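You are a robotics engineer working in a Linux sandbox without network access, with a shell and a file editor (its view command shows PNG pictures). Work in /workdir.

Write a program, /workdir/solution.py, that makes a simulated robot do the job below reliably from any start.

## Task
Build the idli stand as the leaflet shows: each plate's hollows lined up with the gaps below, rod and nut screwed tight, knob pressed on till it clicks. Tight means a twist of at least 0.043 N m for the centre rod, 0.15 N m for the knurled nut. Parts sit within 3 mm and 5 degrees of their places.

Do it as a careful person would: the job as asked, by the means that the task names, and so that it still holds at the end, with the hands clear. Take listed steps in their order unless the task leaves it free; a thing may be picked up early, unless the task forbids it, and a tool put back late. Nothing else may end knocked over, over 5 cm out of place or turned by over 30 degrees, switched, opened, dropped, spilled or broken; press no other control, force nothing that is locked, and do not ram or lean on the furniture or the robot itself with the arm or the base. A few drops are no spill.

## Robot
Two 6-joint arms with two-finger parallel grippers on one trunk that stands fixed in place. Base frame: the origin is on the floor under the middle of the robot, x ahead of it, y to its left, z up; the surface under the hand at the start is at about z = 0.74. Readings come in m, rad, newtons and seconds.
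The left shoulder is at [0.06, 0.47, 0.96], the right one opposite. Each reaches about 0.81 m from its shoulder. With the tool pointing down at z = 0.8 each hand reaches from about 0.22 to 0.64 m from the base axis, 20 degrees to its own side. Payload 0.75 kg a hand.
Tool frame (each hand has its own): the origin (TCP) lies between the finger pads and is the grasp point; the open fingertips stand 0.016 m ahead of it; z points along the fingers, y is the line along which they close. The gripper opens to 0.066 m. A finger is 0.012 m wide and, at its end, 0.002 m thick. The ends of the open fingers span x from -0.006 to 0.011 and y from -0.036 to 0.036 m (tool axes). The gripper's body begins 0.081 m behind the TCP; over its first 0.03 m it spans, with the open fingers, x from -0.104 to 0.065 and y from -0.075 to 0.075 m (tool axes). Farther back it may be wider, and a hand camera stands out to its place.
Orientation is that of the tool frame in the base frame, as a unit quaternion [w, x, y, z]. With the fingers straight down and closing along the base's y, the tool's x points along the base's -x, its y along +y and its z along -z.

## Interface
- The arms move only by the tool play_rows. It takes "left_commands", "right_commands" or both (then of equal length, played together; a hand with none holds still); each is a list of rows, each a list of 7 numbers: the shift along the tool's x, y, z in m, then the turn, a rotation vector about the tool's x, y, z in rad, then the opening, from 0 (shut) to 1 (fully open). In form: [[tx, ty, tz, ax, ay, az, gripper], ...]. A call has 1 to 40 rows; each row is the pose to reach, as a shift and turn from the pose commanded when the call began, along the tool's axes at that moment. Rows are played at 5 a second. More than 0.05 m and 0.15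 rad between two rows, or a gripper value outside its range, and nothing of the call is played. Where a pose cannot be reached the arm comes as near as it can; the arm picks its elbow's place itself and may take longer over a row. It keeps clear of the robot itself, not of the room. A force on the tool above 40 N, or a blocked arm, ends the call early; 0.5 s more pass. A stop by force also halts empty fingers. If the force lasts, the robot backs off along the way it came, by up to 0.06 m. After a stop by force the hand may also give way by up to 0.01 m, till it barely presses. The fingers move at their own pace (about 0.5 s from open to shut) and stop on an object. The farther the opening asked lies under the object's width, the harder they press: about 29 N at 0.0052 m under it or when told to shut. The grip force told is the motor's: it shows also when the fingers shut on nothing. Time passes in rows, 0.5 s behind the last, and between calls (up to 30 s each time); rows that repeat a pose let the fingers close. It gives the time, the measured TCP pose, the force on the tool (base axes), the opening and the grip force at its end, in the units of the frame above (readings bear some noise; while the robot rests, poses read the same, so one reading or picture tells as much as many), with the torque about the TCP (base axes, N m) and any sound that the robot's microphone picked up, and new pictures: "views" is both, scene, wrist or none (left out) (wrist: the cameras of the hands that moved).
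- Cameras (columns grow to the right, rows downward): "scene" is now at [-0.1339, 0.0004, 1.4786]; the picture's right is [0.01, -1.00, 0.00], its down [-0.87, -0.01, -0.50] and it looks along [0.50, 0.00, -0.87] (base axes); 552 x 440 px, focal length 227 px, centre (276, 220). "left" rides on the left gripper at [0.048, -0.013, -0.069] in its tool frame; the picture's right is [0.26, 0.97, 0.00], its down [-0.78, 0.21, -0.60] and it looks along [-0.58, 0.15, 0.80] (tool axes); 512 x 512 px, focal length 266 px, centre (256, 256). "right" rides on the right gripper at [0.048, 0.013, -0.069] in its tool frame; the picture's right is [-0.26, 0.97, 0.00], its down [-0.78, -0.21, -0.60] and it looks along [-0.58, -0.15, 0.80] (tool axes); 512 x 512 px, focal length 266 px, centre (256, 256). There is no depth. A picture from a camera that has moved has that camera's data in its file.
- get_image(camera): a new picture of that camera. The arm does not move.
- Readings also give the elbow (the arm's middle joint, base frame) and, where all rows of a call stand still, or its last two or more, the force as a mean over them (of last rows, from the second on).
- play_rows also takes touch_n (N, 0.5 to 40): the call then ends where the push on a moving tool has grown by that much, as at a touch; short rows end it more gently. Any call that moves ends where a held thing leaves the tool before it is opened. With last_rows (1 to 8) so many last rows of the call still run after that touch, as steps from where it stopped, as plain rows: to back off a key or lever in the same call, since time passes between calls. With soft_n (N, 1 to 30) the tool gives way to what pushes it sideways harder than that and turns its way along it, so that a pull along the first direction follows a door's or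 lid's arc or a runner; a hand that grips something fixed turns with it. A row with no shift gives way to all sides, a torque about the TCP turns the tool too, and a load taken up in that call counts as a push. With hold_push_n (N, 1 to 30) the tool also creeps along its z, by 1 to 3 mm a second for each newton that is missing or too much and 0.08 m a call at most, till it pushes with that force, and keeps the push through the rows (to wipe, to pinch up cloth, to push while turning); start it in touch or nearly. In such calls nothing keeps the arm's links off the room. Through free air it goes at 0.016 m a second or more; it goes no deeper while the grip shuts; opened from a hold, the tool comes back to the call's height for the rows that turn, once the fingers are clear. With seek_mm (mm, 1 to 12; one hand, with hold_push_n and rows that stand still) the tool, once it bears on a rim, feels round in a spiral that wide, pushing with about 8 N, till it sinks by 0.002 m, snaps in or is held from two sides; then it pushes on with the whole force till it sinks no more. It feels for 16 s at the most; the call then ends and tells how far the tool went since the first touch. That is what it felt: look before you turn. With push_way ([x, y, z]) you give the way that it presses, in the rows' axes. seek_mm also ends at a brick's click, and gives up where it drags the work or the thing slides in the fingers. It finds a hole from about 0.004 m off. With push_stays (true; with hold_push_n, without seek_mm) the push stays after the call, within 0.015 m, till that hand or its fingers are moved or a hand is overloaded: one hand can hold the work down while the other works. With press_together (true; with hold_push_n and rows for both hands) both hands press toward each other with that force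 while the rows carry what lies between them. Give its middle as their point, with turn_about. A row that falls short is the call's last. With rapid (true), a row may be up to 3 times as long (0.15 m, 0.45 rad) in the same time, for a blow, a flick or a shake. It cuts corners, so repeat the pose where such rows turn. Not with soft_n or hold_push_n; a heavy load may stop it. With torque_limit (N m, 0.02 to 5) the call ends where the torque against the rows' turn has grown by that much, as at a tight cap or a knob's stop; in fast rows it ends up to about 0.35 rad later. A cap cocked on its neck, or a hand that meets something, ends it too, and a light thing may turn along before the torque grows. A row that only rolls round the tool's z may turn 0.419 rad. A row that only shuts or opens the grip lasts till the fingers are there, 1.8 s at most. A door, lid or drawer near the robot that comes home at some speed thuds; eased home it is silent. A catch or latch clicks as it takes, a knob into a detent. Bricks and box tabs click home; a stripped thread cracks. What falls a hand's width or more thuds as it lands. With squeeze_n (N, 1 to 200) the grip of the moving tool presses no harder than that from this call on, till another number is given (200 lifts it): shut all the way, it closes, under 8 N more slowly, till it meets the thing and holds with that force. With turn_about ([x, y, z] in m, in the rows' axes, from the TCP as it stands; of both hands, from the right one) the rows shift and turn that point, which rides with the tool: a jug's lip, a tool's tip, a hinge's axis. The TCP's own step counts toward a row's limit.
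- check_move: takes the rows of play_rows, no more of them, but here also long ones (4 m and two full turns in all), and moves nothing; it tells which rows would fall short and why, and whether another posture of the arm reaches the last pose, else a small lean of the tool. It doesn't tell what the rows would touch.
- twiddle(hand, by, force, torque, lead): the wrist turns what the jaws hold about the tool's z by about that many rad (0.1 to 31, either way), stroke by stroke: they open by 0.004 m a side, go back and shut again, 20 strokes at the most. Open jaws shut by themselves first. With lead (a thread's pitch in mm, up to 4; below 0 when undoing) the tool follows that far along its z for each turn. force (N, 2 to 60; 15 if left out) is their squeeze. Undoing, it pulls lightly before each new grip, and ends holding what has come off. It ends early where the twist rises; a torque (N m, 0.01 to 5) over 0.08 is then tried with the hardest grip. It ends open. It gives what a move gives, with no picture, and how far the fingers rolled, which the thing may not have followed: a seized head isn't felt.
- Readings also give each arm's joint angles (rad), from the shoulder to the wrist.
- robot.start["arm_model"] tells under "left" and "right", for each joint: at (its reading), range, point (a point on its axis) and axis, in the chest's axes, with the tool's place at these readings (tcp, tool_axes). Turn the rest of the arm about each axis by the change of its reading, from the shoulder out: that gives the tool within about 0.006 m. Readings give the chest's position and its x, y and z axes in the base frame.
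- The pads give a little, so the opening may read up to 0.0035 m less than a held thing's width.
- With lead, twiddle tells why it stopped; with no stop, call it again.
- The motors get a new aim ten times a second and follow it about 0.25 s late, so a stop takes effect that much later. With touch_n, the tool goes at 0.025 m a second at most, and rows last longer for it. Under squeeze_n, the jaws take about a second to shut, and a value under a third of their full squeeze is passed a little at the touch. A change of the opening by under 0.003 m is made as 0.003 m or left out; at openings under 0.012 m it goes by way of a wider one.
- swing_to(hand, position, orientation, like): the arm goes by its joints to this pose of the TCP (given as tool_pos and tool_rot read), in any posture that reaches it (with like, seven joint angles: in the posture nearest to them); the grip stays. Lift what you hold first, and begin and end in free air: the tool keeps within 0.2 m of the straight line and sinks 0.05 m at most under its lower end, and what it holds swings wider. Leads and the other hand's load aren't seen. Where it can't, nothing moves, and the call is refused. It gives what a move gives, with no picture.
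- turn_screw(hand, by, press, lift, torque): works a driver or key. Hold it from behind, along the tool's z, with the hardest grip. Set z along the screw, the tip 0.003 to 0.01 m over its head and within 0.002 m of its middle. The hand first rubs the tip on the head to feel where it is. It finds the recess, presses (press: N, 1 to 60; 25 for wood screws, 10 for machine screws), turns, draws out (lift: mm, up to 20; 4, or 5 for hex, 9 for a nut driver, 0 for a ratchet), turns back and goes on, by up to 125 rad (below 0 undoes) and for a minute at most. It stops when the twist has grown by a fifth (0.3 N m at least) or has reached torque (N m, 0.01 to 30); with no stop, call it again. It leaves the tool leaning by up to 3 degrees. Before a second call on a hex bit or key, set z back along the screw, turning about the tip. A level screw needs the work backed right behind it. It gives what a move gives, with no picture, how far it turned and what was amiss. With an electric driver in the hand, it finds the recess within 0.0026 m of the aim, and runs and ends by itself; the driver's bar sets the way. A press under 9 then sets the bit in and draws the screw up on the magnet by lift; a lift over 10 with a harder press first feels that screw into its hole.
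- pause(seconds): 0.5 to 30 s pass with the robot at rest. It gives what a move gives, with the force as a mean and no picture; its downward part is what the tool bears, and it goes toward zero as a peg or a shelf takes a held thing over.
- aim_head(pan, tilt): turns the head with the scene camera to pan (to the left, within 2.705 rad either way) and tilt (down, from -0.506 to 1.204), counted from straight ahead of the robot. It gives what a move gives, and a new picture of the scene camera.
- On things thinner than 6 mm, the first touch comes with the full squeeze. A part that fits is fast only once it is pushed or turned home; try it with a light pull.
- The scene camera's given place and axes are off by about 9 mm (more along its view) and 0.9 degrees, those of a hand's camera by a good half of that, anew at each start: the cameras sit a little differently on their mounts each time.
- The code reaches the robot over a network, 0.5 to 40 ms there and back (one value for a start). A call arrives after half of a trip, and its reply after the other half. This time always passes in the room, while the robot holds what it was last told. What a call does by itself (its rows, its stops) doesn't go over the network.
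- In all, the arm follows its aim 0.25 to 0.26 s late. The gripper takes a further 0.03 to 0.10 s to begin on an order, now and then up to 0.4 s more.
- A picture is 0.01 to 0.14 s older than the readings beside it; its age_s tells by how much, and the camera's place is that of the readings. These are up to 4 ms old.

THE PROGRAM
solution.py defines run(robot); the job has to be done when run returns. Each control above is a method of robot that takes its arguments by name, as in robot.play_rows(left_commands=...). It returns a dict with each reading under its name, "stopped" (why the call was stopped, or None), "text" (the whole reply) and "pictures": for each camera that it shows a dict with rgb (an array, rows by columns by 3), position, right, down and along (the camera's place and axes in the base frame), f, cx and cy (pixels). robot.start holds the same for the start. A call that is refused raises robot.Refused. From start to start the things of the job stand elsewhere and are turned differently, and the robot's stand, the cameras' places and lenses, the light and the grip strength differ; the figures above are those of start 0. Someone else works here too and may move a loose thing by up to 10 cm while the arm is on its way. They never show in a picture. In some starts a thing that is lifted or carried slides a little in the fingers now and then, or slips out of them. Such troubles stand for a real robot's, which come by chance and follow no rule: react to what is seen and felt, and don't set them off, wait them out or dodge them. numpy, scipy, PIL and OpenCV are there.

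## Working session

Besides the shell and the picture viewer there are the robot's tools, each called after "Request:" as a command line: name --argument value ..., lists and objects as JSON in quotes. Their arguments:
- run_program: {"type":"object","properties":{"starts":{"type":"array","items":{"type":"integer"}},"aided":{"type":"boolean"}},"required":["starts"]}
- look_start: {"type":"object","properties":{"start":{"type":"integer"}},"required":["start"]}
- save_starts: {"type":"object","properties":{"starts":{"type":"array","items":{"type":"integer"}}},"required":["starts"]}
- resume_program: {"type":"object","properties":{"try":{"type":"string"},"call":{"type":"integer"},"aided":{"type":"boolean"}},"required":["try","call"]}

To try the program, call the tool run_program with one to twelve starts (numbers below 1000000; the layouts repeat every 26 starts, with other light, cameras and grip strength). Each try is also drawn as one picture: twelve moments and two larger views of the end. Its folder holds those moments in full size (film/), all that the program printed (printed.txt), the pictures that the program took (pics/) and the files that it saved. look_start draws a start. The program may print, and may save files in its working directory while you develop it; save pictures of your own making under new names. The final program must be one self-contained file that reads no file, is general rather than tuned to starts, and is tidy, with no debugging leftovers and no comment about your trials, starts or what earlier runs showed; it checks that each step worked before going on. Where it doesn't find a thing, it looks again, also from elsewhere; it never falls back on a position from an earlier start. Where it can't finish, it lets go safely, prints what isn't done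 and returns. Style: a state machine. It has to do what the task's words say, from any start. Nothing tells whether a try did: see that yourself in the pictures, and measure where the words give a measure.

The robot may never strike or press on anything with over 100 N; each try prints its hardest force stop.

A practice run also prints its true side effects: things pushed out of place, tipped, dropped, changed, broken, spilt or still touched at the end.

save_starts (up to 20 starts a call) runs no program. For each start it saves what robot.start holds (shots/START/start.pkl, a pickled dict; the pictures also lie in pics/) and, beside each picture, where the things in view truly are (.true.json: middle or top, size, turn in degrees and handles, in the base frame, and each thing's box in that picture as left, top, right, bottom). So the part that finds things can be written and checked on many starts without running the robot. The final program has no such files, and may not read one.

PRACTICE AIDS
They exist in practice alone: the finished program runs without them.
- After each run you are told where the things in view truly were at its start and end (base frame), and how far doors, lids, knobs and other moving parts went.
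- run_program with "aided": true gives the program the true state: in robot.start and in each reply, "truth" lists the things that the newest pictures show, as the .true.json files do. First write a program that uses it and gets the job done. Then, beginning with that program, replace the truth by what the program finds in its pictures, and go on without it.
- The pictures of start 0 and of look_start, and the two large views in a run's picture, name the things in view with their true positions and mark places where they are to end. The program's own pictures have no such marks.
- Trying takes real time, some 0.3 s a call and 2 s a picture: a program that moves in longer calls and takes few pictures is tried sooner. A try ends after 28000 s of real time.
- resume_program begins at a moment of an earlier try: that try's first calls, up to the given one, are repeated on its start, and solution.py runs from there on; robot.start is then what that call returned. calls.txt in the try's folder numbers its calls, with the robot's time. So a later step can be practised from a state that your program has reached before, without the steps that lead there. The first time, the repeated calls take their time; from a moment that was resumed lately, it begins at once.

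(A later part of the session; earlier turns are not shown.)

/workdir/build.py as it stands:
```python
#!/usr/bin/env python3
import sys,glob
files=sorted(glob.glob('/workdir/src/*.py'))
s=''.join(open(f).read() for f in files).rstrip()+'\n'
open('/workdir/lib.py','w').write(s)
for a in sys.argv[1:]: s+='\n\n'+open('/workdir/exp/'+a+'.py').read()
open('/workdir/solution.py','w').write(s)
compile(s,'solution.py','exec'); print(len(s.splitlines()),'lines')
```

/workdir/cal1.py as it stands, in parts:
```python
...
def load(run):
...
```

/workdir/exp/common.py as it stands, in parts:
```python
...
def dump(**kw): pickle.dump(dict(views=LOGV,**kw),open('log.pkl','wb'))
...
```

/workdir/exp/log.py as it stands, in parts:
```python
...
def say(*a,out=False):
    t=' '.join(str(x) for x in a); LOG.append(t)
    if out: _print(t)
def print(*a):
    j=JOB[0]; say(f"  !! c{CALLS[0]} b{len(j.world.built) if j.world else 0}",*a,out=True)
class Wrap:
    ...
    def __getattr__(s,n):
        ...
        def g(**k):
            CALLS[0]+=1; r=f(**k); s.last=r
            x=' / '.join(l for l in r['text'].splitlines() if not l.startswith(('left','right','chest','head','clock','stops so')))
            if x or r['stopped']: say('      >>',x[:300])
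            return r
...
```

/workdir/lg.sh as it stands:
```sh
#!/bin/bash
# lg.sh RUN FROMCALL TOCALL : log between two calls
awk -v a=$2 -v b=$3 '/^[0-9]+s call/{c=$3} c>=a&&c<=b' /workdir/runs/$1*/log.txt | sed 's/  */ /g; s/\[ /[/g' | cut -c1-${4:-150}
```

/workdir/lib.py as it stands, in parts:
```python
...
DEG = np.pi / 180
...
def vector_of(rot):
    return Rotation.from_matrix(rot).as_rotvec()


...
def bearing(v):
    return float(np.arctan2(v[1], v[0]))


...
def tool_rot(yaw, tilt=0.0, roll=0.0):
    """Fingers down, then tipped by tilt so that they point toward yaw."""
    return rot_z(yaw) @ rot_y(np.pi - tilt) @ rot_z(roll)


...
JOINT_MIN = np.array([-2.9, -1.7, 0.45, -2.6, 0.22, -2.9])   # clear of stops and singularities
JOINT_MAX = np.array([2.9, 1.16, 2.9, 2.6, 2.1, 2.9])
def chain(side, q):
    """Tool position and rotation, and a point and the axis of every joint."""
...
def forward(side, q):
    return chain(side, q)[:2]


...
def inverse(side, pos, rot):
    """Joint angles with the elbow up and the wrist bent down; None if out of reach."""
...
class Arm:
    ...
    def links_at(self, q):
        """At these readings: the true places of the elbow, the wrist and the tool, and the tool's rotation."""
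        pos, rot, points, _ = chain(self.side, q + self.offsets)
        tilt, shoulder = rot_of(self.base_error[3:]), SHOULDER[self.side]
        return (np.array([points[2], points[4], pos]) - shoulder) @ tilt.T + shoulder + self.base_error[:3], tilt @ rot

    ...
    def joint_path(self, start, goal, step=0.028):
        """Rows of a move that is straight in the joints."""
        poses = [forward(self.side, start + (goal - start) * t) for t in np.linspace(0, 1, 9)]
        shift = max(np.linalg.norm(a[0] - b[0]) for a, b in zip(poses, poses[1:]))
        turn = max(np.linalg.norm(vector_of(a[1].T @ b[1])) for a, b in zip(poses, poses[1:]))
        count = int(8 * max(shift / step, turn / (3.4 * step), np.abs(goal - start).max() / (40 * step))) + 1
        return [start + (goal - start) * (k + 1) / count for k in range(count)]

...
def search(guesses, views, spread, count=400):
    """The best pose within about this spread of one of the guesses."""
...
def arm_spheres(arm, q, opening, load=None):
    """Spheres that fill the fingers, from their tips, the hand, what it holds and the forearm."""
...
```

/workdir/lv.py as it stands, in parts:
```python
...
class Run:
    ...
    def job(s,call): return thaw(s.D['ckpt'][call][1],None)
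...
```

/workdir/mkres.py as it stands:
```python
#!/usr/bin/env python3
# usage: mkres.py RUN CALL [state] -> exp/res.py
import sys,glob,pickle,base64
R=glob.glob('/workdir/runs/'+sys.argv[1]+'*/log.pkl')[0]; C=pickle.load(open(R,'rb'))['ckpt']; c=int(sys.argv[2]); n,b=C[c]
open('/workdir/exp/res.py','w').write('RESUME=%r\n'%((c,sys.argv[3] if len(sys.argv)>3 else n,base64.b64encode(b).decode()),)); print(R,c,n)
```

```bash
cd /workdir && ./lg.sh 035_start1 503 560 | grep -E "found sleeve|plan|saw|grip"; ./lg.sh 035_start6 0 700 | grep -E "^[0-9]+s|!!|saw|grip 0 .*gap0.0|plan|hold|found" | grep -v "found plate" | cut -c1-130 | sed -n '14,110p'
```

```text
 grip 16 z771.9 F[-0.6 -0.9 -0.2] Tz-0.01 gap16.0 fg0.1
 found sleeve [313.5 209.7 759.4] y0 m0.00
 found sleeve [389.1 -133.1 759.4] y0 m0.00
 found sleeve [429.6 -288.5 759.4] y0 m0.00
 found sleeve [401.7 -170.9 759.4] y0 m0.00
 plan right sleeve [429.6 -288.5 759.4] y0 m0.00 pitch 0.78 cost 1.8 
 saw sleeve [428.8 -292.4 760.3] y59 t175@-116 m0.46 ERR [0.8 0.6] tt0 z[0.752, 0.767]
 saw sleeve [429.5 -291.5 759.1] y-0 m0.63 ERR [1.5 1.5] tt0 z[0.752, 0.767]
 grip 0 z772.0 F[-5.2 -5. 4.2] Tz-0.08 gap14.4 fg33.3
 plan right nut [320.1 -59.5 759.3] y-0 m0.70 pitch 0.13 cost 0.1 aside nut [491.8 -324. 759.5] y0 m0.00
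148s call 51 PICK built 0
 saw nut [320.3 -59.8 759.4] y0 m0.70 ERR [1.3 -3.8] tt0 z[0.752, 0.764]
 saw nut [320.4 -59.6 759.3] y-0 m0.30 ERR [1.4 -3.6] tt0 z[0.752, 0.764]
178s call 65 SET_DOWN built 0
 hold [3.5 -0. 13.3] by [0. -0. 0.6] [0. -0.5 0. ] m0.58 ERR [1.9 -3.8] tt1 z[0.797, 0.81]
191s call 74 CHOOSE built 0
 plan right foot [497.8 -69.8 774. ] y48 m0.00 pitch 0.26 cost 0.3 
191s call 74 PICK built 0
 saw foot [497.5 -69.3 773.8] y48 m0.69 ERR [0.4 -3.3] dy1 tt0 z[0.752, 0.78]
 saw foot [497.6 -69.2 773.2] y48 m0.70 ERR [0.5 -3.1] dy1 tt0 z[0.752, 0.78]
209s call 86 SET_DOWN built 0
 hold [4.1 0. 14.6] by [0. 0. 0.3] [-0. -0.1 0.1] m0.60 ERR [0.2 -2.2] dy0 tt0 z[0.796, 0.824]
224s call 95 INSPECT built 1
229s call 97 CHOOSE built 1
 plan left rod [345.5 77.8 902. ] y0 m0.00 pitch 0.39 cost 0.0 
229s call 97 PICK built 1
 saw rod [346.1 79.1 902. ] y0 m0.61 ERR [0.1 -3.9] tt0 z[0.752, 0.938]
 saw rod [346. 79.1 902. ] y0 m0.40 ERR [-0. -3.9] tt0 z[0.752, 0.938]
263s call 111 PLANT_ROD built 1
 hold [3.9 0. 12.6] by [-0.1 0. 0.8] [-0.1 -0.1 -0. ] m0.09 ERR [0.4 -5.1] tt0 z[0.803, 0.988]
288s call 135 SCREW built 2
426s call 219 INSPECT built 2
430s call 221 CHOOSE built 2
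 plan right plate [613.1 -404.1 770. ] y0 m0.00 pitch 0.91 cost 1.1 
430s call 221 PICK built 2
 saw plate [612. -405.3 768.2] y75 t5@-42 m0.58 ERR [2. -4.3] dy-1 tt5 z[0.743, 0.783]
 saw plate [611.9 -405.3 768. ] y75 t5@-42 m0.47 ERR [1.9 -4.3] dy-1 tt5 z[0.743, 0.783]
478s call 238 THREAD built 2
 hold [1.1 -0. 10.7] by [-4.7 -0. -2.6] [0. 6.1 0. ] m-0.05 ERR [1.5 -2.7] dy-1 tt0 z[0.968, 0.993]
 !! c262 b2 THREAD: the plate doesn't sit where it belongs
508s call 262 RECOVER built 2
514s call 263 SET_DOWN built 2
 hold [5.5 -0. 14.2] by [4.4 0. 3.4] [5.1 6. 2.8] m0.02 ERR [1.9 -4.1] dy-15 tt1 z[0.788, 0.815]
530s call 273 CHOOSE built 2
 plan left plate [541. 360.9 770. ] y0 m0.00 pitch 0.91 cost 1.2 
530s call 273 PICK built 2
 saw plate [540.5 359.2 770.2] y55 m0.48 ERR [-0.5 -4.8] dy1 tt0 z[0.752, 0.776]
 saw plate [540.6 359.3 770.1] y55 m0.61 ERR [-0.4 -4.7] dy1 tt0 z[0.752, 0.776]
575s call 289 THREAD built 2
 hold [6.8 0. 12.2] by [0.6 0. -0.5] [0.3 0.3 0.4] m0.23 ERR [0.2 -5.6] dy0 tt1 z[0.966, 0.993]
617s call 319 INSPECT built 3
623s call 321 CHOOSE built 3
 plan left sleeve [290.6 -121.1 759.4] y0 m0.00 pitch 0.91 cost 1.4 
623s call 321 PICK built 3
 saw sleeve [289.2 -121.5 759.4] y0 m0.50 ERR [1.2 -5.5] tt0 z[0.752, 0.767]
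 saw sleeve [288.9 -121.4 759.2] y-0 m0.49 ERR [0.9 -5.4] tt0 z[0.752, 0.767]
 grip 0 z819.1 F[-0.5 2.8 1.4] Tz-0.01 gap0.0 fg25.8
 !! c344 b3 PICK: the sleeve is not in the fingers
657s call 344 RECOVER built 3
661s call 347 SURVEY built 3
 found sleeve [290.6 -121.1 759.4] y0 m0.00
 found sleeve [628.6 -243.8 747.4] y0 m0.00
 found sleeve [344.7 -126.3 759.4] y0 m0.00
 found sleeve [393. 110.5 759.4] y0 m0.00
 found sleeve [364.3 150.1 759.4] y0 m0.00
 found nut [494.5 -322.9 759.2] y0 m0.76
 found knob [665.9 -113.6 745.7] y-180 t177@-3 m0.40
 found washer [298. 103.1 766. ] y13 t49@-43 m-0.29
779s call 403 CHOOSE built 3
 plan left washer [298. 103.1 766. ] y13 t49@-43 m-0.29 pitch 1.45 cost 2.2 aside washer [482.4 276. 762.9] y-20 t90@-20 m0.00
779s call 403 PICK built 3
 !! c405 b3 PICK: the washer is not where it was
789s call 405 RECOVER built 3
792s call 407 SURVEY built 3
 found sleeve [628.6 -243.8 747.4] y0 m0.00
 found sleeve [290.6 -121.1 759.4] y0 m0.00
 found sleeve [364.2 156.1 759.4] y0 m0.00
 found sleeve [344.7 -126.3 759.4] y0 m0.00
 found sleeve [389. 110.5 759.4] y0 m0.00
 found nut [494.4 -322.8 759.2] y-0 m0.78
 found washer [449.9 -179.2 762.9] y0 m0.68
 found knob [666. -113.5 745.7] y-180 t177@4 m0.42
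904s call 453 CHOOSE built 3
 plan left sleeve [290.6 -121.1 759.4] y0 m0.00 pitch 0.91 cost 1.4 
904s call 453 PICK built 3
 saw sleeve [289.3 -121.3 759.4] y0 m0.49 ERR [1.3 -5.3] tt0 z[0.752, 0.767]
 saw sleeve [289.2 -121.3 759. ] y0 m0.48 ERR [1.2 -5.3] tt0 z[0.752, 0.767]
 grip 0 z824.6 F[0.4 -3.5 1.4] Tz-0.07 gap0.0 fg25.9
 !! c480 b3 PICK: the sleeve is not in the fingers
958s call 480 RECOVER built 3
962s call 483 SURVEY built 3
 found sleeve [628.6 -243.8 747.4] y0 m0.00
 found sleeve [290.6 -121.1 759.4] y0 m0.00
 found sleeve [364.2 156.1 759.4] y0 m0.00
 found sleeve [344.7 -126.3 759.4] y0 m0.00
 found sleeve [390.9 112.5 759.4] y0 m0.00
 found nut [494.5 -322.7 759.3] y-0 m0.73
 found washer [450. -178.9 763. ] y0 m0.75
 found knob [665.8 -113.5 745.9] y180 t177@5 m0.42
1085s call 530 CHOOSE built 3
 plan left sleeve [290.6 -121.1 759.4] y0 m0.00 pitch 0.91 cost 1.6 
1085s call 530 PICK built 3
 saw sleeve [289.2 -121.2 759.4] y0 m0.48 ERR [1.2 -5.2] tt0 z[0.752, 0.767]
 saw sleeve [289.1 -121.2 759.2] y0 m0.48 ERR [1.1 -5.2] tt0 z[0.752, 0.767]
 grip 0 z822.9 F[-0.6 5.5 2.1] Tz0.21 gap0.0 fg26.0
 !! c557 b3 PICK: the sleeve is not in the fingers
```

```bash
cd /workdir && ./lg.sh 035_start6 321 346 250;  ./lg.sh 035_start6 557 580 250 | grep -E ">>|miss"; ./lg.sh 035_start7 215 335 220 | grep -v found | grep -v pic; cat runs/035_start*/log.txt | grep ">>" | sed 's/[0-9.]\+/N/g' | cut -c1-170 | sort | uniq -c | sort -rn | head -20
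```

```text
623s call 321 CHOOSE built 3
 plan left sleeve [290.6 -121.1 759.4] y0 m0.00 pitch 0.91 cost 1.4 
623s call 321 PICK built 3
 pic 46 l
 saw sleeve [289.2 -121.5 759.4] y0 m0.50 ERR [1.2 -5.5] tt0 z[0.752, 0.767]
 travel miss [-1.2 -1. 10.9]
 pic 47 l
 saw sleeve [288.9 -121.4 759.2] y-0 m0.49 ERR [0.9 -5.4] tt0 z[0.752, 0.767]
 settle [-0.4 1.1 -31.4] 2.0deg
 settle [0.1 6.1 -48.5] 3.7deg
 grip 0 z819.1 F[-0.5 2.8 1.4] Tz-0.01 gap0.0 fg25.8
 !! c344 b3 PICK: the sleeve is not in the fingers
657s call 344 RECOVER built 3
 grip 16 z887.4 F[0.3 2.2 -4. ] Tz-0.20 gap16.0 fg0.1
 travel miss [-245.1 -651.6 -17.4]
 travel miss [-311.6 -311.1 -251.1]
 travel miss [-316.5 -220.9 -236.8]
 travel miss [-76.7 -294.2 -200.7]
 travel miss [-338.8 -242.3 -252.4]
 travel miss [-497.3 -619. -65.3]
 >> stopped in row 6 (left hand): the force on the tool passed its limit at 40 N (the readings are from after the stop); the commanded pose is now the measured one
447s call 221 INSPECT built 3
 stand plate [430.5 -141.8 796.9] y-91 m0.48 ERR [-3.5 -5.8] dy-1 tt0 z[0.779, 0.803]
453s call 223 CHOOSE built 3
 plan right sleeve [307.9 28.6 759.4] y0 m0.00 pitch 0.91 cost 1.4 
453s call 223 PICK built 3
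 saw sleeve [308. 30.1 762.2] y31 t2@58 m0.44 ERR [-1. -3.9] tt0 z[0.752, 0.767]
 saw sleeve [308.5 30.5 759.6] y179 t178@-28 m0.47 ERR [-0.5 -3.5] tt0 z[0.752, 0.767]
 settle [-0.2 0.1 2.1] 0.2deg
 settle [0. 0.3 -16. ] 0.4deg
 grip 0 z786.2 F[-0.7 -4.2 2.9] Tz0.14 gap0.0 fg20.9
 !! c238 b3 PICK: the sleeve is not in the fingers
488s call 238 RECOVER built 3
 grip 16 z814.2 F[0.5 -2.6 -3.6] Tz0.22 gap16.1 fg0.1
492s call 241 SURVEY built 3
 travel miss [-203.7 620.7 -46.3]
 travel miss [-205. 224.1 -202.9]
 travel miss [-177.8 138.8 -164.5]
 travel miss [-23.1 218.4 -183.5]
 travel miss [-235.5 165.7 -168.9]
 travel miss [-248.2 425.4 -212.7]
 travel miss [-338.4 497.5 -193.9]
 travel miss [-206.3 431.6 -183.5]
 >> the right wrist leant on something, up to 5 N
 travel miss [8.3 522.5 -212.5]
 >> the right wrist leant on something, up to 4 N
613s call 297 CHOOSE built 3
 plan right sleeve [305.9 28.6 759.4] y0 m0.00 pitch 0.91 cost 1.4 
613s call 297 PICK built 3
 stand plate [430.7 -141.6 796.9] y-91 m0.52 ERR [-3.3 -5.6] dy-1 tt0 z[0.779, 0.803]
 saw sleeve [308.4 30.6 759.4] y-0 m0.43 ERR [-0.6 -3.4] tt0 z[0.752, 0.767]
 saw sleeve [308.4 30.5 759.5] y0 m0.42 ERR [-0.6 -3.5] tt0 z[0.752, 0.767]
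 settle [1. -1.4 0.4] 0.3deg
 settle [-0.1 -1.4 -5.2] 0.5deg
 grip 0 z776.4 F[-1.4 -6.2 3.2] Tz-0.16 gap14.7 fg26.9
655s call 315 THREAD built 3
 travel miss [-173.4 145.4 37.8]
 hold [8.3 -0.1 15.8] by [-1.2 -0.1 0.5] [0. 1.8 0. ] m0.19 ERR [0.3 -2.7] tt36 z[1.021, 1.046]
 !! c318 b3 THREAD: a straight move is out of reach
662s call 318 RECOVER built 3
663s call 319 SET_DOWN built 3
 travel miss [-118.7 150.1 113.6]
 hold [7.9 -0.2 16.7] by [-0.4 -0.1 0.8] [-0. 1.1 0. ] m0.26 ERR [-2.5 -5.3] tt72 z[0.921, 0.945]
 !! c322 b3 SET_DOWN: a straight move is out of reach
670s call 322 RECOVER built 3
672s call 323 SET_DOWN built 3
 travel miss [28.2 255.7 326.1]
 hold [8.1 -0.1 15. ] by [0.2 0. -1.6] [0. -1.9 0. ] m0.32 ERR [-2.4 -7.8] tt136 z[1.142, 1.167]
 !! c327 b3 SET_DOWN: a straight move is out of reach
683s call 327 RECOVER built 3
685s call 328 SET_DOWN built 3
 travel miss [40.2 321.4 119.6]
 hold [8.3 -0.2 16. ] by [0.2 -0. 1. ] [-0. 1.5 0. ] m0.30 ERR [0.1 -6.8] tt78 z[0.922, 0.943]
 !! c331 b3 SET_DOWN: a straight move is out of reach
693s call 331 RECOVER built 3
 !! c331 b3 RECOVER: a straight move is out of reach
693s call 331 RECOVER built 3
 !! c331 b3 RECOVER: a straight move is out of reach
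693s call 331 FINISH built 3
 !! c331 b3 Not done: sleeve, plate, sleeve, plate, sleeve, plate, sleeve, plate, sleeve, washer, nut, knob
 >> stopped in row 13 (right hand): the force on the tool passed its limit at 40 N (the readings are from after the stop); the commanded pose is now the measured one
     11       >> the right wrist leant on something, up to N N
      8       >> stopped in row N (left hand): the torque grew by the amount asked; the commanded pose is now the measured one
      7       >> taken
      3       >> stopped in row N (left hand): the force on the tool passed its limit at N N (the readings are from after the stop); the commanded pose is now the measured one
      2       >> the left forearm leant on something, up to N N
      2       >> stopped in row N (right hand): the torque grew by the amount asked; the commanded pose is now the measured one
      1       >> stopped in row N (right hand): the held thing left the tool; the commanded pose is now the measured one
      1       >> stopped in row N (right hand): the force on the tool passed its limit at N N (the readings are from after the stop); the commanded pose is now the measured one
      1       >> heard: snap
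```

```bash
cd /workdir && python3 - <<'EOF'
from lv import *
for run,call,side in (('035_start6',344,0),('035_start6',480,0),('035_start6',557,0),('035_start7',238,1),('035_start7',315,1),('035_start6',347,0),('035_start7',241,1)):
    R=Run(run); j=R.job(call); a=j.arms[side]
    (e,w,p),rot=a.links_at(a.q)
    print(run,call,'q',a.q,'elbow',e*1e3,'wrist',w*1e3,'tcp',p*1e3,'z',rot[:,2],'x',rot[:,0])
EOF
```

```text
035_start6 344 q [ 1.45  0.96  1.07 -1.08  0.92  1.67] elbow [  99.59  190.95 1082.55] wrist [139.46 -74.57 948.72] tcp [ 282.55 -125.54  819.08] z [ 0.72 -0.26 -0.65] x [-0.61  0.22 -0.76]
035_start6 480 q [ 1.47  1.02  0.95 -1.09  1.04  1.75] elbow [  95.69  183.64 1065.97] wrist [131.6  -89.26 946.67] tcp [ 285.03 -127.14  824.58] z [ 0.77 -0.19 -0.61] x [-0.6   0.11 -0.79]
035_start6 557 q [ 1.46  0.95  1.09 -1.14  0.93  1.75] elbow [  95.99  191.37 1084.58] wrist [132.26 -72.05 945.65] tcp [ 281.12 -123.43  822.86] z [ 0.75 -0.26 -0.61] x [-0.59  0.18 -0.79]
035_start7 238 q [ 1.44  1.02  1.17 -1.08  1.2   2.04] elbow [ 103.85 -188.55 1070.03] wrist [139.1   55.87 899.69] tcp [301.59  31.48 786.18] z [ 0.81 -0.12 -0.57] x [-0.57  0.06 -0.82]
035_start7 315 q [ 1.42  0.97  0.97 -0.92  1.4   1.94] elbow [ 107.75 -194.42 1082.6 ] wrist [153.06  82.1  975.44] tcp [301.88  36.53 850.32] z [ 0.75 -0.23 -0.63] x [-0.59  0.22 -0.78]
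035_start6 347 q [ 1.48  1.05  0.25 -0.9   1.4   1.15] elbow [  92.77  180.18 1057.25] wrist [ 125.4  -107.9  1134.38] tcp [ 278.3  -158.82 1016.44] z [ 0.77 -0.25 -0.59] x [-0.57  0.15 -0.81]
035_start7 241 q [ 1.52  0.88  1.01 -1.04  1.53  1.74] elbow [  80.91 -203.75 1108.04] wrist [ 100.58   81.13 1016.07] tcp [267.23  36.91 915.32] z [ 0.83 -0.22 -0.5 ] x [-0.52 -0.03 -0.85]
```

View /workdir/runs/035_start7/film.png

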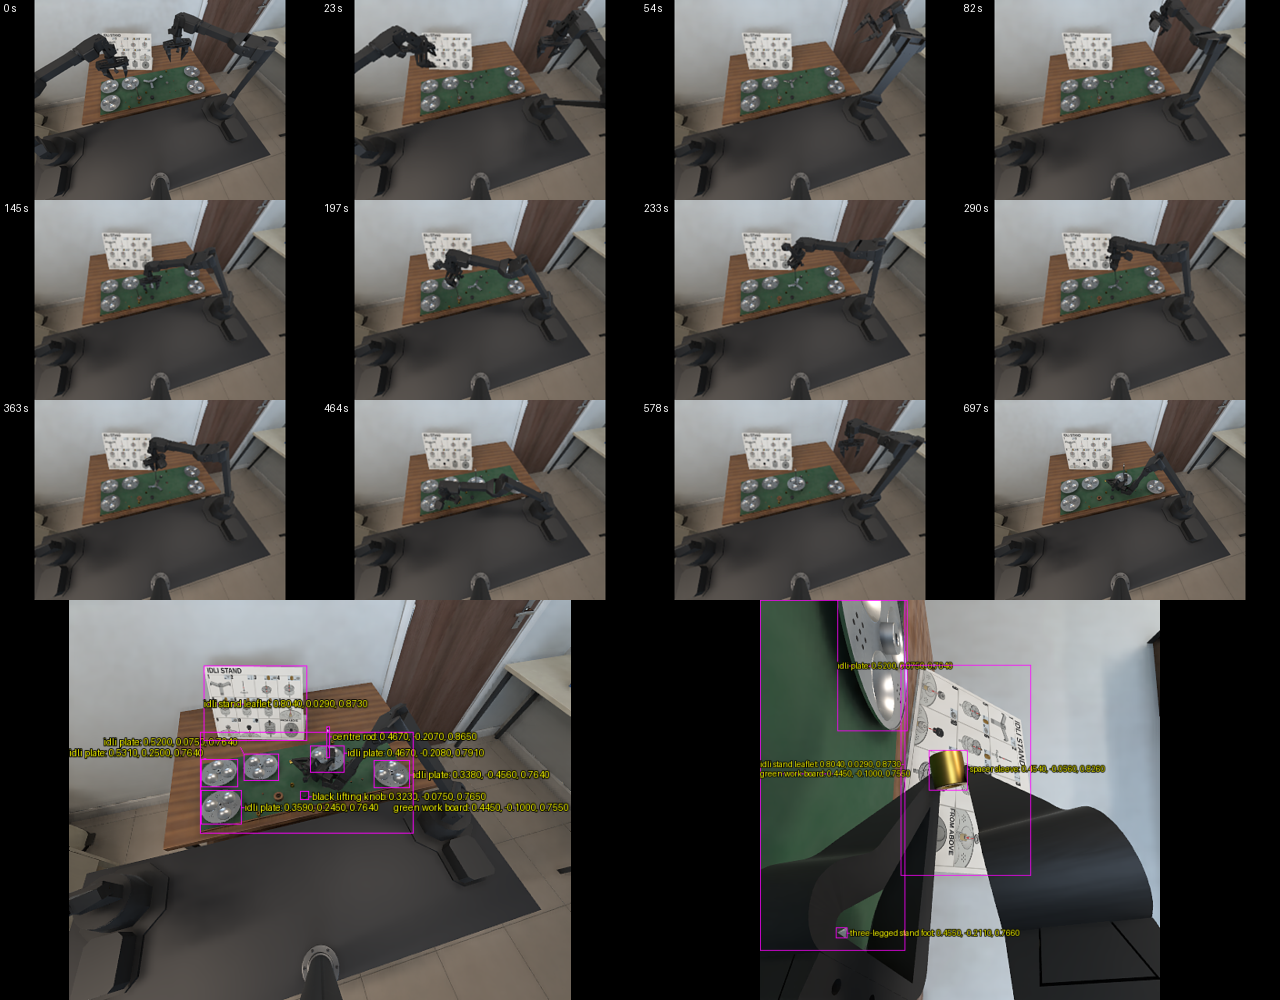

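```bash
cd /workdir
cat > exp/e1.py <<'EOF'
def PREP(j):
    j.state_name='x'; a=j.arms[0]; robot=j.robot
    say([ (np.round(x['range'],2).tolist()) for x in robot.start['arm_model']['left']['joints']] if 'arm_model' in robot.start else list(robot.start),out=True)
    def check(poses):
        pos,rot=a.command
        rows=[[*(rot.T@(p-pos)).tolist(),*vector_of(rot.T@r).tolist(),1.0] for p,r in poses]
        r=robot.check_move(left_commands=rows); return r
    Z=np.array([0.72,-0.26,-0.65]); rot=tool_rot(bearing(Z),.91)
    p=np.array([.289,-.121,.772])
    r=check([(p+[0,0,z],rot) for z in (.15,.12,.09,.06,.03,0)])
    say(r['text'][:1500],list(r),out=True)
    raise Halt
EOF
./mkres.py 035_start6 321 && ./build.py log res e1
```

```text
/workdir/runs/035_start6/log.pkl 321 choose
1903 lines
```

Request:
resume_program --try "035_start6" --call 321

```text
start 6: the program ran to its end; ended at 623 s after 0 calls; force stops 0; side effects: none; picture: runs/036_start6/film.png
truly, at the start (base frame, m): three-legged stand foot middle [0.484, -0.063, 0.766], turned -103.0 degrees; idli plate middle [0.541, 0.364, 0.764], turned 84.0 degrees; spacer sleeve middle [0.39, 0.115, 0.759], turned 3.0 degrees; idli plate middle [0.343, 0.357, 0.764], turned 170.0 degrees; spacer sleeve middle [0.288, -0.116, 0.759], turned -154.0 degrees; idli plate middle [0.52, 0.136, 0.764], turned -49.0 degrees; spacer sleeve middle [0.364, 0.161, 0.759], turned 130.0 degrees; idli plate middle [0.609, -0.401, 0.763], turned -15.0 degrees; spacer sleeve middle [0.629, -0.24, 0.747], turned 52.0 degrees; idli plate middle [0.334, -0.365, 0.764], turned -24.0 degrees; spacer sleeve middle [0.342, -0.121, 0.759], turned -25.0 degrees; wide washer middle [0.449, -0.175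, 0.763], turned -89.0 degrees; centre rod middle [0.346, 0.083, 0.845], turned -89.0 degrees; knurled nut middle [0.319, -0.056, 0.758], turned 66.0 degrees; black lifting knob middle [0.665, -0.11, 0.753], turned -57.0 degrees; green work board middle [0.447, -0.04, 0.755], turned -89.0 degrees
truly, at the end (base frame, m): idli plate middle [0.325, 0.014, 0.791], turned -148.0 degrees; spacer sleeve middle [0.39, 0.115, 0.759], turned 3.0 degrees; idli plate middle [0.343, 0.357, 0.764], turned 170.0 degrees; spacer sleeve middle [0.288, -0.116, 0.759], turned -154.0 degrees; idli plate middle [0.52, 0.136, 0.764], turned -49.0 degrees; spacer sleeve middle [0.364, 0.161, 0.759], turned 130.0 degrees; idli plate middle [0.528, -0.119, 0.764], turned 38.0 degrees; spacer sleeve middle [0.629, -0.24, 0.747], turned 52.0 degrees; idli plate middle [0.334, -0.365, 0.764], turned -24.0 degrees; spacer sleeve middle [0.342, -0.121, 0.759], turned -25.0 degrees; centre rod middle [0.325, 0.014, 0.865], turned -71.0 degrees; knurled nut middle [0.493, -0.319, 0.758], turned 26.0 degrees; black lifting knob middle [0.665, -0.11, 0.753], turned -57.0 degrees; green work board middle [0.447, -0.04, 0.755], turned -89.0 degrees
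Traceback (most recent call last):
  File "solution.py", line 1880, in run
    G.get('PREP',lambda j:None)(j)
    ~~~~~~~~~~~~~~~~~~~~~~~~~~~^^^
  File "solution.py", line 1894, in PREP
    say([ (np.round(x['range'],2).tolist()) for x in robot.start['arm_model']['left']['joints']] if 'arm_model' in robot.start else list(robot.start),out=True)
                                                     ~~~~~~~~~~~~~~~~~~~~~~~~~~~~~~~~^^^^^^^^^^
KeyError: 'joints'

END built 3 calls 321 pics 0 clock 623 cpu 0
```

```bash
cd /workdir && cat > exp/e1.py <<'EOF'
def PREP(j):
    j.state_name='x'; a=j.arms[0]; robot=j.robot
    def check(poses):
        pos,rot=a.command
        rows=[[*(rot.T@(p-pos)).tolist(),*vector_of(rot.T@r).tolist(),1.0] for p,r in poses]
        r=robot.check_move(left_commands=rows); return r
    Z=np.array([0.72,-0.26,-0.65]); rot=tool_rot(bearing(Z),.91)
    p=np.array([.289,-.121,.772])
    r=check([(p+[0,0,z],rot) for z in (.15,.12,.09,.06,.03,0)])
    say(r['text'][:1500],list(r),out=True)
    out=[]
    zs=np.arange(1.0,.755,-.015)
    for x,y,az,tilt in itertools.product((.24,.28,.32),(-.2,-.1,0,.15,.3),(-60,-20,20),(.5,.95)):
        rot=tool_rot(az*DEG,tilt); Q=[inverse('left',np.array([x,y,z]),rot) for z in zs]
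        ok=[k for k,q in enumerate(Q) if q is not None and np.all(q>JOINT_MIN) and np.all(q<JOINT_MAX)]
        if len(ok)<5: continue
        path=a.joint_path(a.aim,Q[ok[0]],step=.1)[-20:]
        try: t=check([forward('left',q) for q in path+[Q[k] for k in ok[1:]]])['text']
        except robot.Refused as e: t='REF'+str(e)
        out.append(dict(p=(x,y,az,tilt),n=len(path),Q=[Q[k] for k in ok],text=t))
    pickle.dump(out,open('chk.pkl','wb'))
    raise Halt
EOF
./build.py log res e1
```

```text
1913 lines
```

Request:
resume_program --try "035_start6" --call 321

```text
start 6: the program crashed; ended at 624 s after 65 calls; force stops 0; side effects: none; picture: runs/037_start6/film.png
truly, at the start (base frame, m): three-legged stand foot middle [0.484, -0.063, 0.766], turned -103.0 degrees; idli plate middle [0.541, 0.364, 0.764], turned 84.0 degrees; spacer sleeve middle [0.39, 0.115, 0.759], turned 3.0 degrees; idli plate middle [0.343, 0.357, 0.764], turned 170.0 degrees; spacer sleeve middle [0.288, -0.116, 0.759], turned -154.0 degrees; idli plate middle [0.52, 0.136, 0.764], turned -49.0 degrees; spacer sleeve middle [0.364, 0.161, 0.759], turned 130.0 degrees; idli plate middle [0.609, -0.401, 0.763], turned -15.0 degrees; spacer sleeve middle [0.629, -0.24, 0.747], turned 52.0 degrees; idli plate middle [0.334, -0.365, 0.764], turned -24.0 degrees; spacer sleeve middle [0.342, -0.121, 0.759], turned -25.0 degrees; wide washer middle [0.449, -0.175, 0.763], turned -89.0 degrees; centre rod middle [0.346, 0.083, 0.845], turned -89.0 degrees; knurled nut middle [0.319, -0.056, 0.758], turned 66.0 degrees; black lifting knob middle [0.665, -0.11, 0.753], turned -57.0 degrees; green work board middle [0.447, -0.04, 0.755], turned -89.0 degrees
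truly, at the end (base frame, m): idli plate middle [0.325, 0.014, 0.791], turned -148.0 degrees; spacer sleeve middle [0.39, 0.115, 0.759], turned 3.0 degrees; idli plate middle [0.343, 0.357, 0.764], turned 170.0 degrees; spacer sleeve middle [0.288, -0.116, 0.759], turned -154.0 degrees; idli plate middle [0.52, 0.136, 0.764], turned -49.0 degrees; spacer sleeve middle [0.364, 0.161, 0.759], turned 130.0 degrees; idli plate middle [0.528, -0.119, 0.764], turned 38.0 degrees; spacer sleeve middle [0.629, -0.24, 0.747], turned 52.0 degrees; idli plate middle [0.334, -0.365, 0.764], turned -24.0 degrees; spacer sleeve middle [0.342, -0.121, 0.759], turned -25.0 degrees; centre rod middle [0.325, 0.014, 0.865], turned -71.0 degrees; knurled nut middle [0.493, -0.319, 0.758], turned 26.0 degrees; black lifting knob middle [0.665, -0.11, 0.753], turned -57.0 degrees; green work board middle [0.447, -0.04, 0.755], turned -89.0 degrees
left hand would fall short: row 6 (row 6: the arm would meet the robot's body; short by 0.006 m and 0.0 rad; another posture of the arm reaches the last pose) ['stopped', 'text', 'left hand would fall short', 'pictures']
Traceback (most recent call last):
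  File "solution.py", line 1885, in run
    say('END built',len(j.world.built) if j.world else 0,'calls',CALLS[0],'pics',NPIC[0],'clock %.0f cpu %.0f'%(robot.last['clock'],time.process_time()-t0),out=True)
                                                                                                                ~~~~~~~~~~^^^^^^^^^
KeyError: 'clock'
```

```bash
cd /workdir && sed -i "s/CALLS\[0\]+=1; r=f(\*\*k); s.last=r/CALLS[0]+=n!='check_move'; r=f(**k); s.last=r if 'clock' in r else s.last/" exp/log.py && tail -2 runs/037_start6/calls.txt; python3 - <<'EOF'
from lv import *
import re
O=pickle.load(open('runs/037_start6/chk.pkl','rb'))
for o in O:
    t=o['text']
    m=re.search(r'short: rows? (\d+)',t)
    if not m: print(o['p'],'ok',t[:0],'low',forward('left',o['Q'][-1])[0][2].round(3),'wrist',(chain('left',o['Q'][-1])[2][4]*1e3).round()); continue
    k=int(m.group(1))-o['n']
    q=o['Q'][max(k,0)]; p,r,pts,_=chain('left',q)
    print(o['p'],k,'z',p[2].round(3),'wrist',(pts[4]*1e3).round(),'elbow',(pts[2]*1e3).round(),t[t.index('(row'):][7:70])
EOF
```

```text
385 623.5 s check_move
386 623.5 s check_move
(0.24, -0.2, -60, 0.95) 11 z 0.835 wrist [159. -59. 951.] elbow [ 110.  200. 1094.] : the arm would meet the robot's body; short by 0.005 m and 0.0
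(0.24, -0.1, -60, 0.5) 13 z 0.805 wrist [192. -17. 980.] elbow [ 125.  230. 1137.] : the arm would meet the robot's body; short by 0.012 m and 0.0
(0.24, -0.1, -60, 0.95) 11 z 0.835 wrist [159.  41. 951.] elbow [ 111.  247. 1163.] : the arm would meet the robot's body; short by 0.006 m and 0.0
(0.24, -0.1, -20, 0.5) 13 z 0.805 wrist [150. -67. 980.] elbow [ 105.  203. 1102.] : the arm would meet the robot's body; short by 0.004 m and 0.0
(0.24, -0.1, -20, 0.95) 11 z 0.835 wrist [ 87. -44. 951.] elbow [  74.  207. 1115.] : the arm would meet the robot's body; short by 0.008 m and 0.0
(0.24, 0, -60, 0.5) 13 z 0.805 wrist [192.  83. 980.] elbow [ 124.  283. 1193.] : the arm would meet the robot's body; short by 0.012 m and 0.0
(0.24, 0, -60, 0.95) ok  low 0.865 wrist [159. 141. 981.]
(0.24, 0, -20, 0.5) 13 z 0.805 wrist [150.  33. 980.] elbow [ 104.  257. 1175.] : the arm would meet the robot's body; short by 0.004 m and 0.0
(0.24, 0, -20, 0.95) 11 z 0.835 wrist [ 87.  56. 951.] elbow [  74.  254. 1176.] : the arm would meet the robot's body; short by 0.007 m and 0.0
(0.24, 0, 20, 0.5) 14 z 0.79 wrist [150. -33. 965.] elbow [ 105.  217. 1126.] : the arm would meet the robot's body; short by 0.018 m and 0.0
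(0.24, 0, 20, 0.95) 11 z 0.835 wrist [ 87. -56. 951.] elbow [  74.  201. 1106.] : the arm would meet the robot's body; short by 0.008 m and 0.0
(0.24, 0.15, -60, 0.5) ok  low 0.865 wrist [ 192.  233. 1040.]
(0.24, 0.15, -20, 0.5) 13 z 0.805 wrist [150. 183. 980.] elbow [ 101.  338. 1233.] : the arm would meet the robot's body; short by 0.004 m and 0.0
(0.24, 0.15, -20, 0.95) 11 z 0.835 wrist [ 87. 206. 951.] elbow [  75.  322. 1227.] : the arm would meet the robot's body; short by 0.007 m and 0.0
(0.24, 0.15, 20, 0.5) 14 z 0.79 wrist [150. 117. 965.] elbow [ 105.  292. 1205.] : the arm would meet the robot's body; short by 0.018 m and 0.0
(0.24, 0.15, 20, 0.95) 11 z 0.835 wrist [ 87.  94. 951.] elbow [  74.  272. 1193.] : the arm would meet the robot's body; short by 0.007 m and 0.0
(0.24, 0.3, -60, 0.5) 12 z 0.805 wrist [192. 383. 980.] elbow [ 104.  441. 1261.] : the arm would meet the robot's body; short by 0.013 m and 0.0
(0.24, 0.3, -60, 0.95) 5 z 0.76 wrist [159. 441. 876.] elbow [ 298.  399. 1139.] : joint 6 at its end (1 is at the shoulder); short by 0.08 m an
(0.24, 0.3, -20, 0.5) 14 z 0.79 wrist [150. 333. 965.] elbow [ 106.  400. 1254.] : the arm would meet the robot's body; short by 0.018 m and 0.0
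(0.24, 0.3, -20, 0.95) 7 z 0.775 wrist [ 87. 356. 891.] elbow [ 111.  257. 1174.] : the arm would meet the robot's body; short by 0.066 m and 0.0
(0.24, 0.3, 20, 0.5) 14 z 0.79 wrist [150. 267. 965.] elbow [ 106.  367. 1245.] : the arm would meet the robot's body; short by 0.018 m and 0.0
(0.24, 0.3, 20, 0.95) 11 z 0.835 wrist [ 87. 244. 951.] elbow [  76.  339. 1236.] : the arm would meet the robot's body; short by 0.006 m and 0.0
(0.28, -0.2, -60, 0.95) 14 z 0.79 wrist [199. -59. 906.] elbow [ 133.  190. 1059.] : the arm would meet the robot's body; short by 0.009 m and 0.0
(0.28, -0.1, -60, 0.5) ok  low 0.76 wrist [232. -17. 935.]
(0.28, -0.1, -60, 0.95) 6 z 0.79 wrist [199.  41. 906.] elbow [ 138.  229. 1132.] : the arm would meet the robot's body; short by 0.01 m and 0.0 
(0.28, -0.1, -20, 0.5) ok  low 0.76 wrist [190. -67. 935.]
(0.28, -0.1, -20, 0.95) 11 z 0.835 wrist [127. -44. 951.] elbow [  94.  207. 1112.] : the arm would meet the robot's body; short by 0.005 m and 0.0
(0.28, 0, -60, 0.5) ok  low 0.775 wrist [232.  83. 950.]
(0.28, 0, -20, 0.5) ok  low 0.76 wrist [190.  33. 935.]
(0.28, 0, -20, 0.95) 11 z 0.835 wrist [127.  56. 951.] elbow [  95.  254. 1174.] : the arm would meet the robot's body; short by 0.004 m and 0.0
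(0.28, 0, 20, 0.5) ok  low 0.76 wrist [190. -33. 935.]
(0.28, 0, 20, 0.95) 14 z 0.79 wrist [127. -56. 906.] elbow [  96.  189. 1076.] : the arm would meet the robot's body; short by 0.008 m and 0.0
(0.28, 0.15, -60, 0.5) ok  low 0.85 wrist [ 232.  233. 1025.]
(0.28, 0.15, -20, 0.5) ok  low 0.76 wrist [190. 183. 935.]
(0.28, 0.15, -20, 0.95) 12 z 0.82 wrist [127. 206. 936.] elbow [ 101.  309. 1217.] : the arm would meet the robot's body; short by 0.018 m and 0.0
(0.28, 0.15, 20, 0.5) ok  low 0.76 wrist [190. 117. 935.]
(0.28, 0.15, 20, 0.95) 14 z 0.79 wrist [127.  94. 906.] elbow [ 100.  246. 1164.] : the arm would meet the robot's body; short by 0.008 m and 0.0
(0.28, 0.3, -60, 0.5) ok  low 0.76 wrist [232. 383. 935.]
(0.28, 0.3, -60, 0.95) ok  low 0.85 wrist [199. 441. 966.]
(0.28, 0.3, -20, 0.5) ok  low 0.775 wrist [190. 333. 950.]
(0.28, 0.3, -20, 0.95) ok  low 0.865 wrist [127. 356. 981.]
(0.28, 0.3, 20, 0.5) ok  low 0.76 wrist [190. 267. 935.]
(0.28, 0.3, 20, 0.95) ok  low 0.805 wrist [127. 244. 921.]
(0.32, -0.2, -60, 0.95) ok  low 0.805 wrist [239. -59. 921.]
(0.32, -0.1, -60, 0.5) ok  low 0.76 wrist [272. -17. 935.]
(0.32, -0.1, -20, 0.5) ok  low 0.76 wrist [230. -67. 935.]
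(0.32, -0.1, -20, 0.95) 16 z 0.76 wrist [167. -44. 876.] elbow [ 119.  187. 1061.] : the arm would meet the robot's body; short by 0.017 m and 0.0
(0.32, 0, -60, 0.5) ok  low 0.76 wrist [272.  83. 935.]
(0.32, 0, -20, 0.5) ok  low 0.76 wrist [230.  33. 935.]
(0.32, 0, -20, 0.95) 16 z 0.76 wrist [167.  56. 876.] elbow [ 125.  220. 1124.] : the arm would meet the robot's body; short by 0.017 m and 0.0
(0.32, 0, 20, 0.5) ok  low 0.76 wrist [230. -33. 935.]
(0.32, 0, 20, 0.95) 16 z 0.76 wrist [167. -56. 876.] elbow [ 118.  184. 1050.] : the arm would meet the robot's body; short by 0.011 m and 0.0
(0.32, 0.15, -60, 0.5) ok  low 0.835 wrist [ 272.  233. 1010.]
(0.32, 0.15, -60, 0.95) ok  low 0.895 wrist [ 239.  291. 1011.]
(0.32, 0.15, -20, 0.5) ok  low 0.76 wrist [230. 183. 935.]
(0.32, 0.15, -20, 0.95) ok  low 0.775 wrist [167. 206. 891.]
(0.32, 0.15, 20, 0.5) ok  low 0.76 wrist [230. 117. 935.]
(0.32, 0.15, 20, 0.95) 16 z 0.76 wrist [167.  94. 876.] elbow [ 128.  232. 1140.] : the arm would meet the robot's body; short by 0.018 m and 0.0
(0.32, 0.3, -60, 0.5) ok  low 0.76 wrist [272. 383. 935.]
(0.32, 0.3, -60, 0.95) ok  low 0.85 wrist [239. 441. 966.]
(0.32, 0.3, -20, 0.5) ok  low 0.76 wrist [230. 333. 935.]
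(0.32, 0.3, -20, 0.95) ok  low 0.865 wrist [167. 356. 981.]
(0.32, 0.3, 20, 0.5) ok  low 0.76 wrist [230. 267. 935.]
(0.32, 0.3, 20, 0.95) ok  low 0.79 wrist [167. 244. 906.]
```

```bash
cd /workdir && python3 - <<'EOF'
from lv import *
import re
O=pickle.load(open('runs/037_start6/chk.pkl','rb'))
a=Run('035_start6').job(321).arms[0]; a.offsets=np.zeros(6); a.base_error=np.zeros(6)
bad=[];good=[]
for o in O:
    t=o['text']; m=re.search(r'short: rows? (\d+)',t)
    if not m: good.append(o['Q'][-1]); continue
    if 'body' not in t[t.index('(row'):][:60]: continue
    k=int(m.group(1))-o['n']; s=float(re.search(r'short by ([\d.]+)',t).group(1))
    if s<.03: bad.append((o['Q'][k],s)); good.append(o['Q'][k-1])
def dist(q,X,Z,w=False):
    S=arm_spheres(a,q,.066); d=np.hypot(np.maximum(S[:,0]-X,0),np.maximum(S[:,2]-Z,0))-S[:,3]
    return (d.min(),d.argmin()) if w else d.min()
best=[]
for X in np.arange(.1,.26,.005):
  for Z in np.arange(.74,.9,.005):
    b=np.array([dist(q,X,Z)+s for q,s in bad]); best.append((b.std(),X,Z,b.mean(),b.max()))
for r in sorted(best)[:5]:
    print(np.round(r,4), 'good min',min(dist(q,r[1],r[2]) for q in good).round(4))
_,X,Z,_,_=sorted(best)[0]
print([(round((dist(q,X,Z)+s)*1e3),int(dist(q,X,Z,True)[1])) for q,s in bad])
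for run,call,side in (('035_start6',344,0),('035_start6',480,0),('035_start7',238,1),('035_start7',315,1)):
    b=Run(run).job(call).arms[side]; a.side=b.side;a.mount=b.mount; print(dist(b.q,X,Z,True), (forward(b.side,b.q)[0]*1e3).round(),b.offsets)
EOF
```

```text
[ 0.    0.2   0.83 -0.01 -0.  ] good min -0.02
[ 0.    0.2   0.83 -0.01 -0.  ] good min -0.02
[ 0.    0.21  0.83 -0.01 -0.  ] good min -0.0228
[ 0.    0.2   0.83 -0.   -0.  ] good min -0.02
[ 0.    0.2   0.83 -0.   -0.  ] good min -0.02
[(-9, 8), (-5, 4), (-8, 8), (-6, 6), (-6, 8), (-5, 4), (-6, 6), (-7, 8), (-7, 7), (-6, 8), (-6, 6), (-7, 8), (-7, 7), (-7, 8), (-4, 4), (-7, 6), (-7, 7), (-8, 8), (-7, 14), (-6, 14), (-9, 8), (-10, 8), (-12, 8), (-2, 8), (-12, 8), (-7, 23), (-7, 23), (-13, 23), (-6, 23)]
(np.float64(-0.016838665120531986), np.int64(8)) [ 273. -134.  829.] [-0.03  0.    0.01  0.07 -0.   -0.01]
(np.float64(-0.014804485389014004), np.int64(8)) [ 275. -136.  836.] [-0.03  0.    0.01  0.07 -0.   -0.01]
(np.float64(-0.024212335457927413), np.int64(22)) [292.  45. 782.] [-0.02 -0.01  0.    0.02  0.05  0.03]
(np.float64(0.003219969635970172), np.int64(8)) [294.  50. 847.] [-0.02 -0.01  0.    0.02  0.05  0.03]
```

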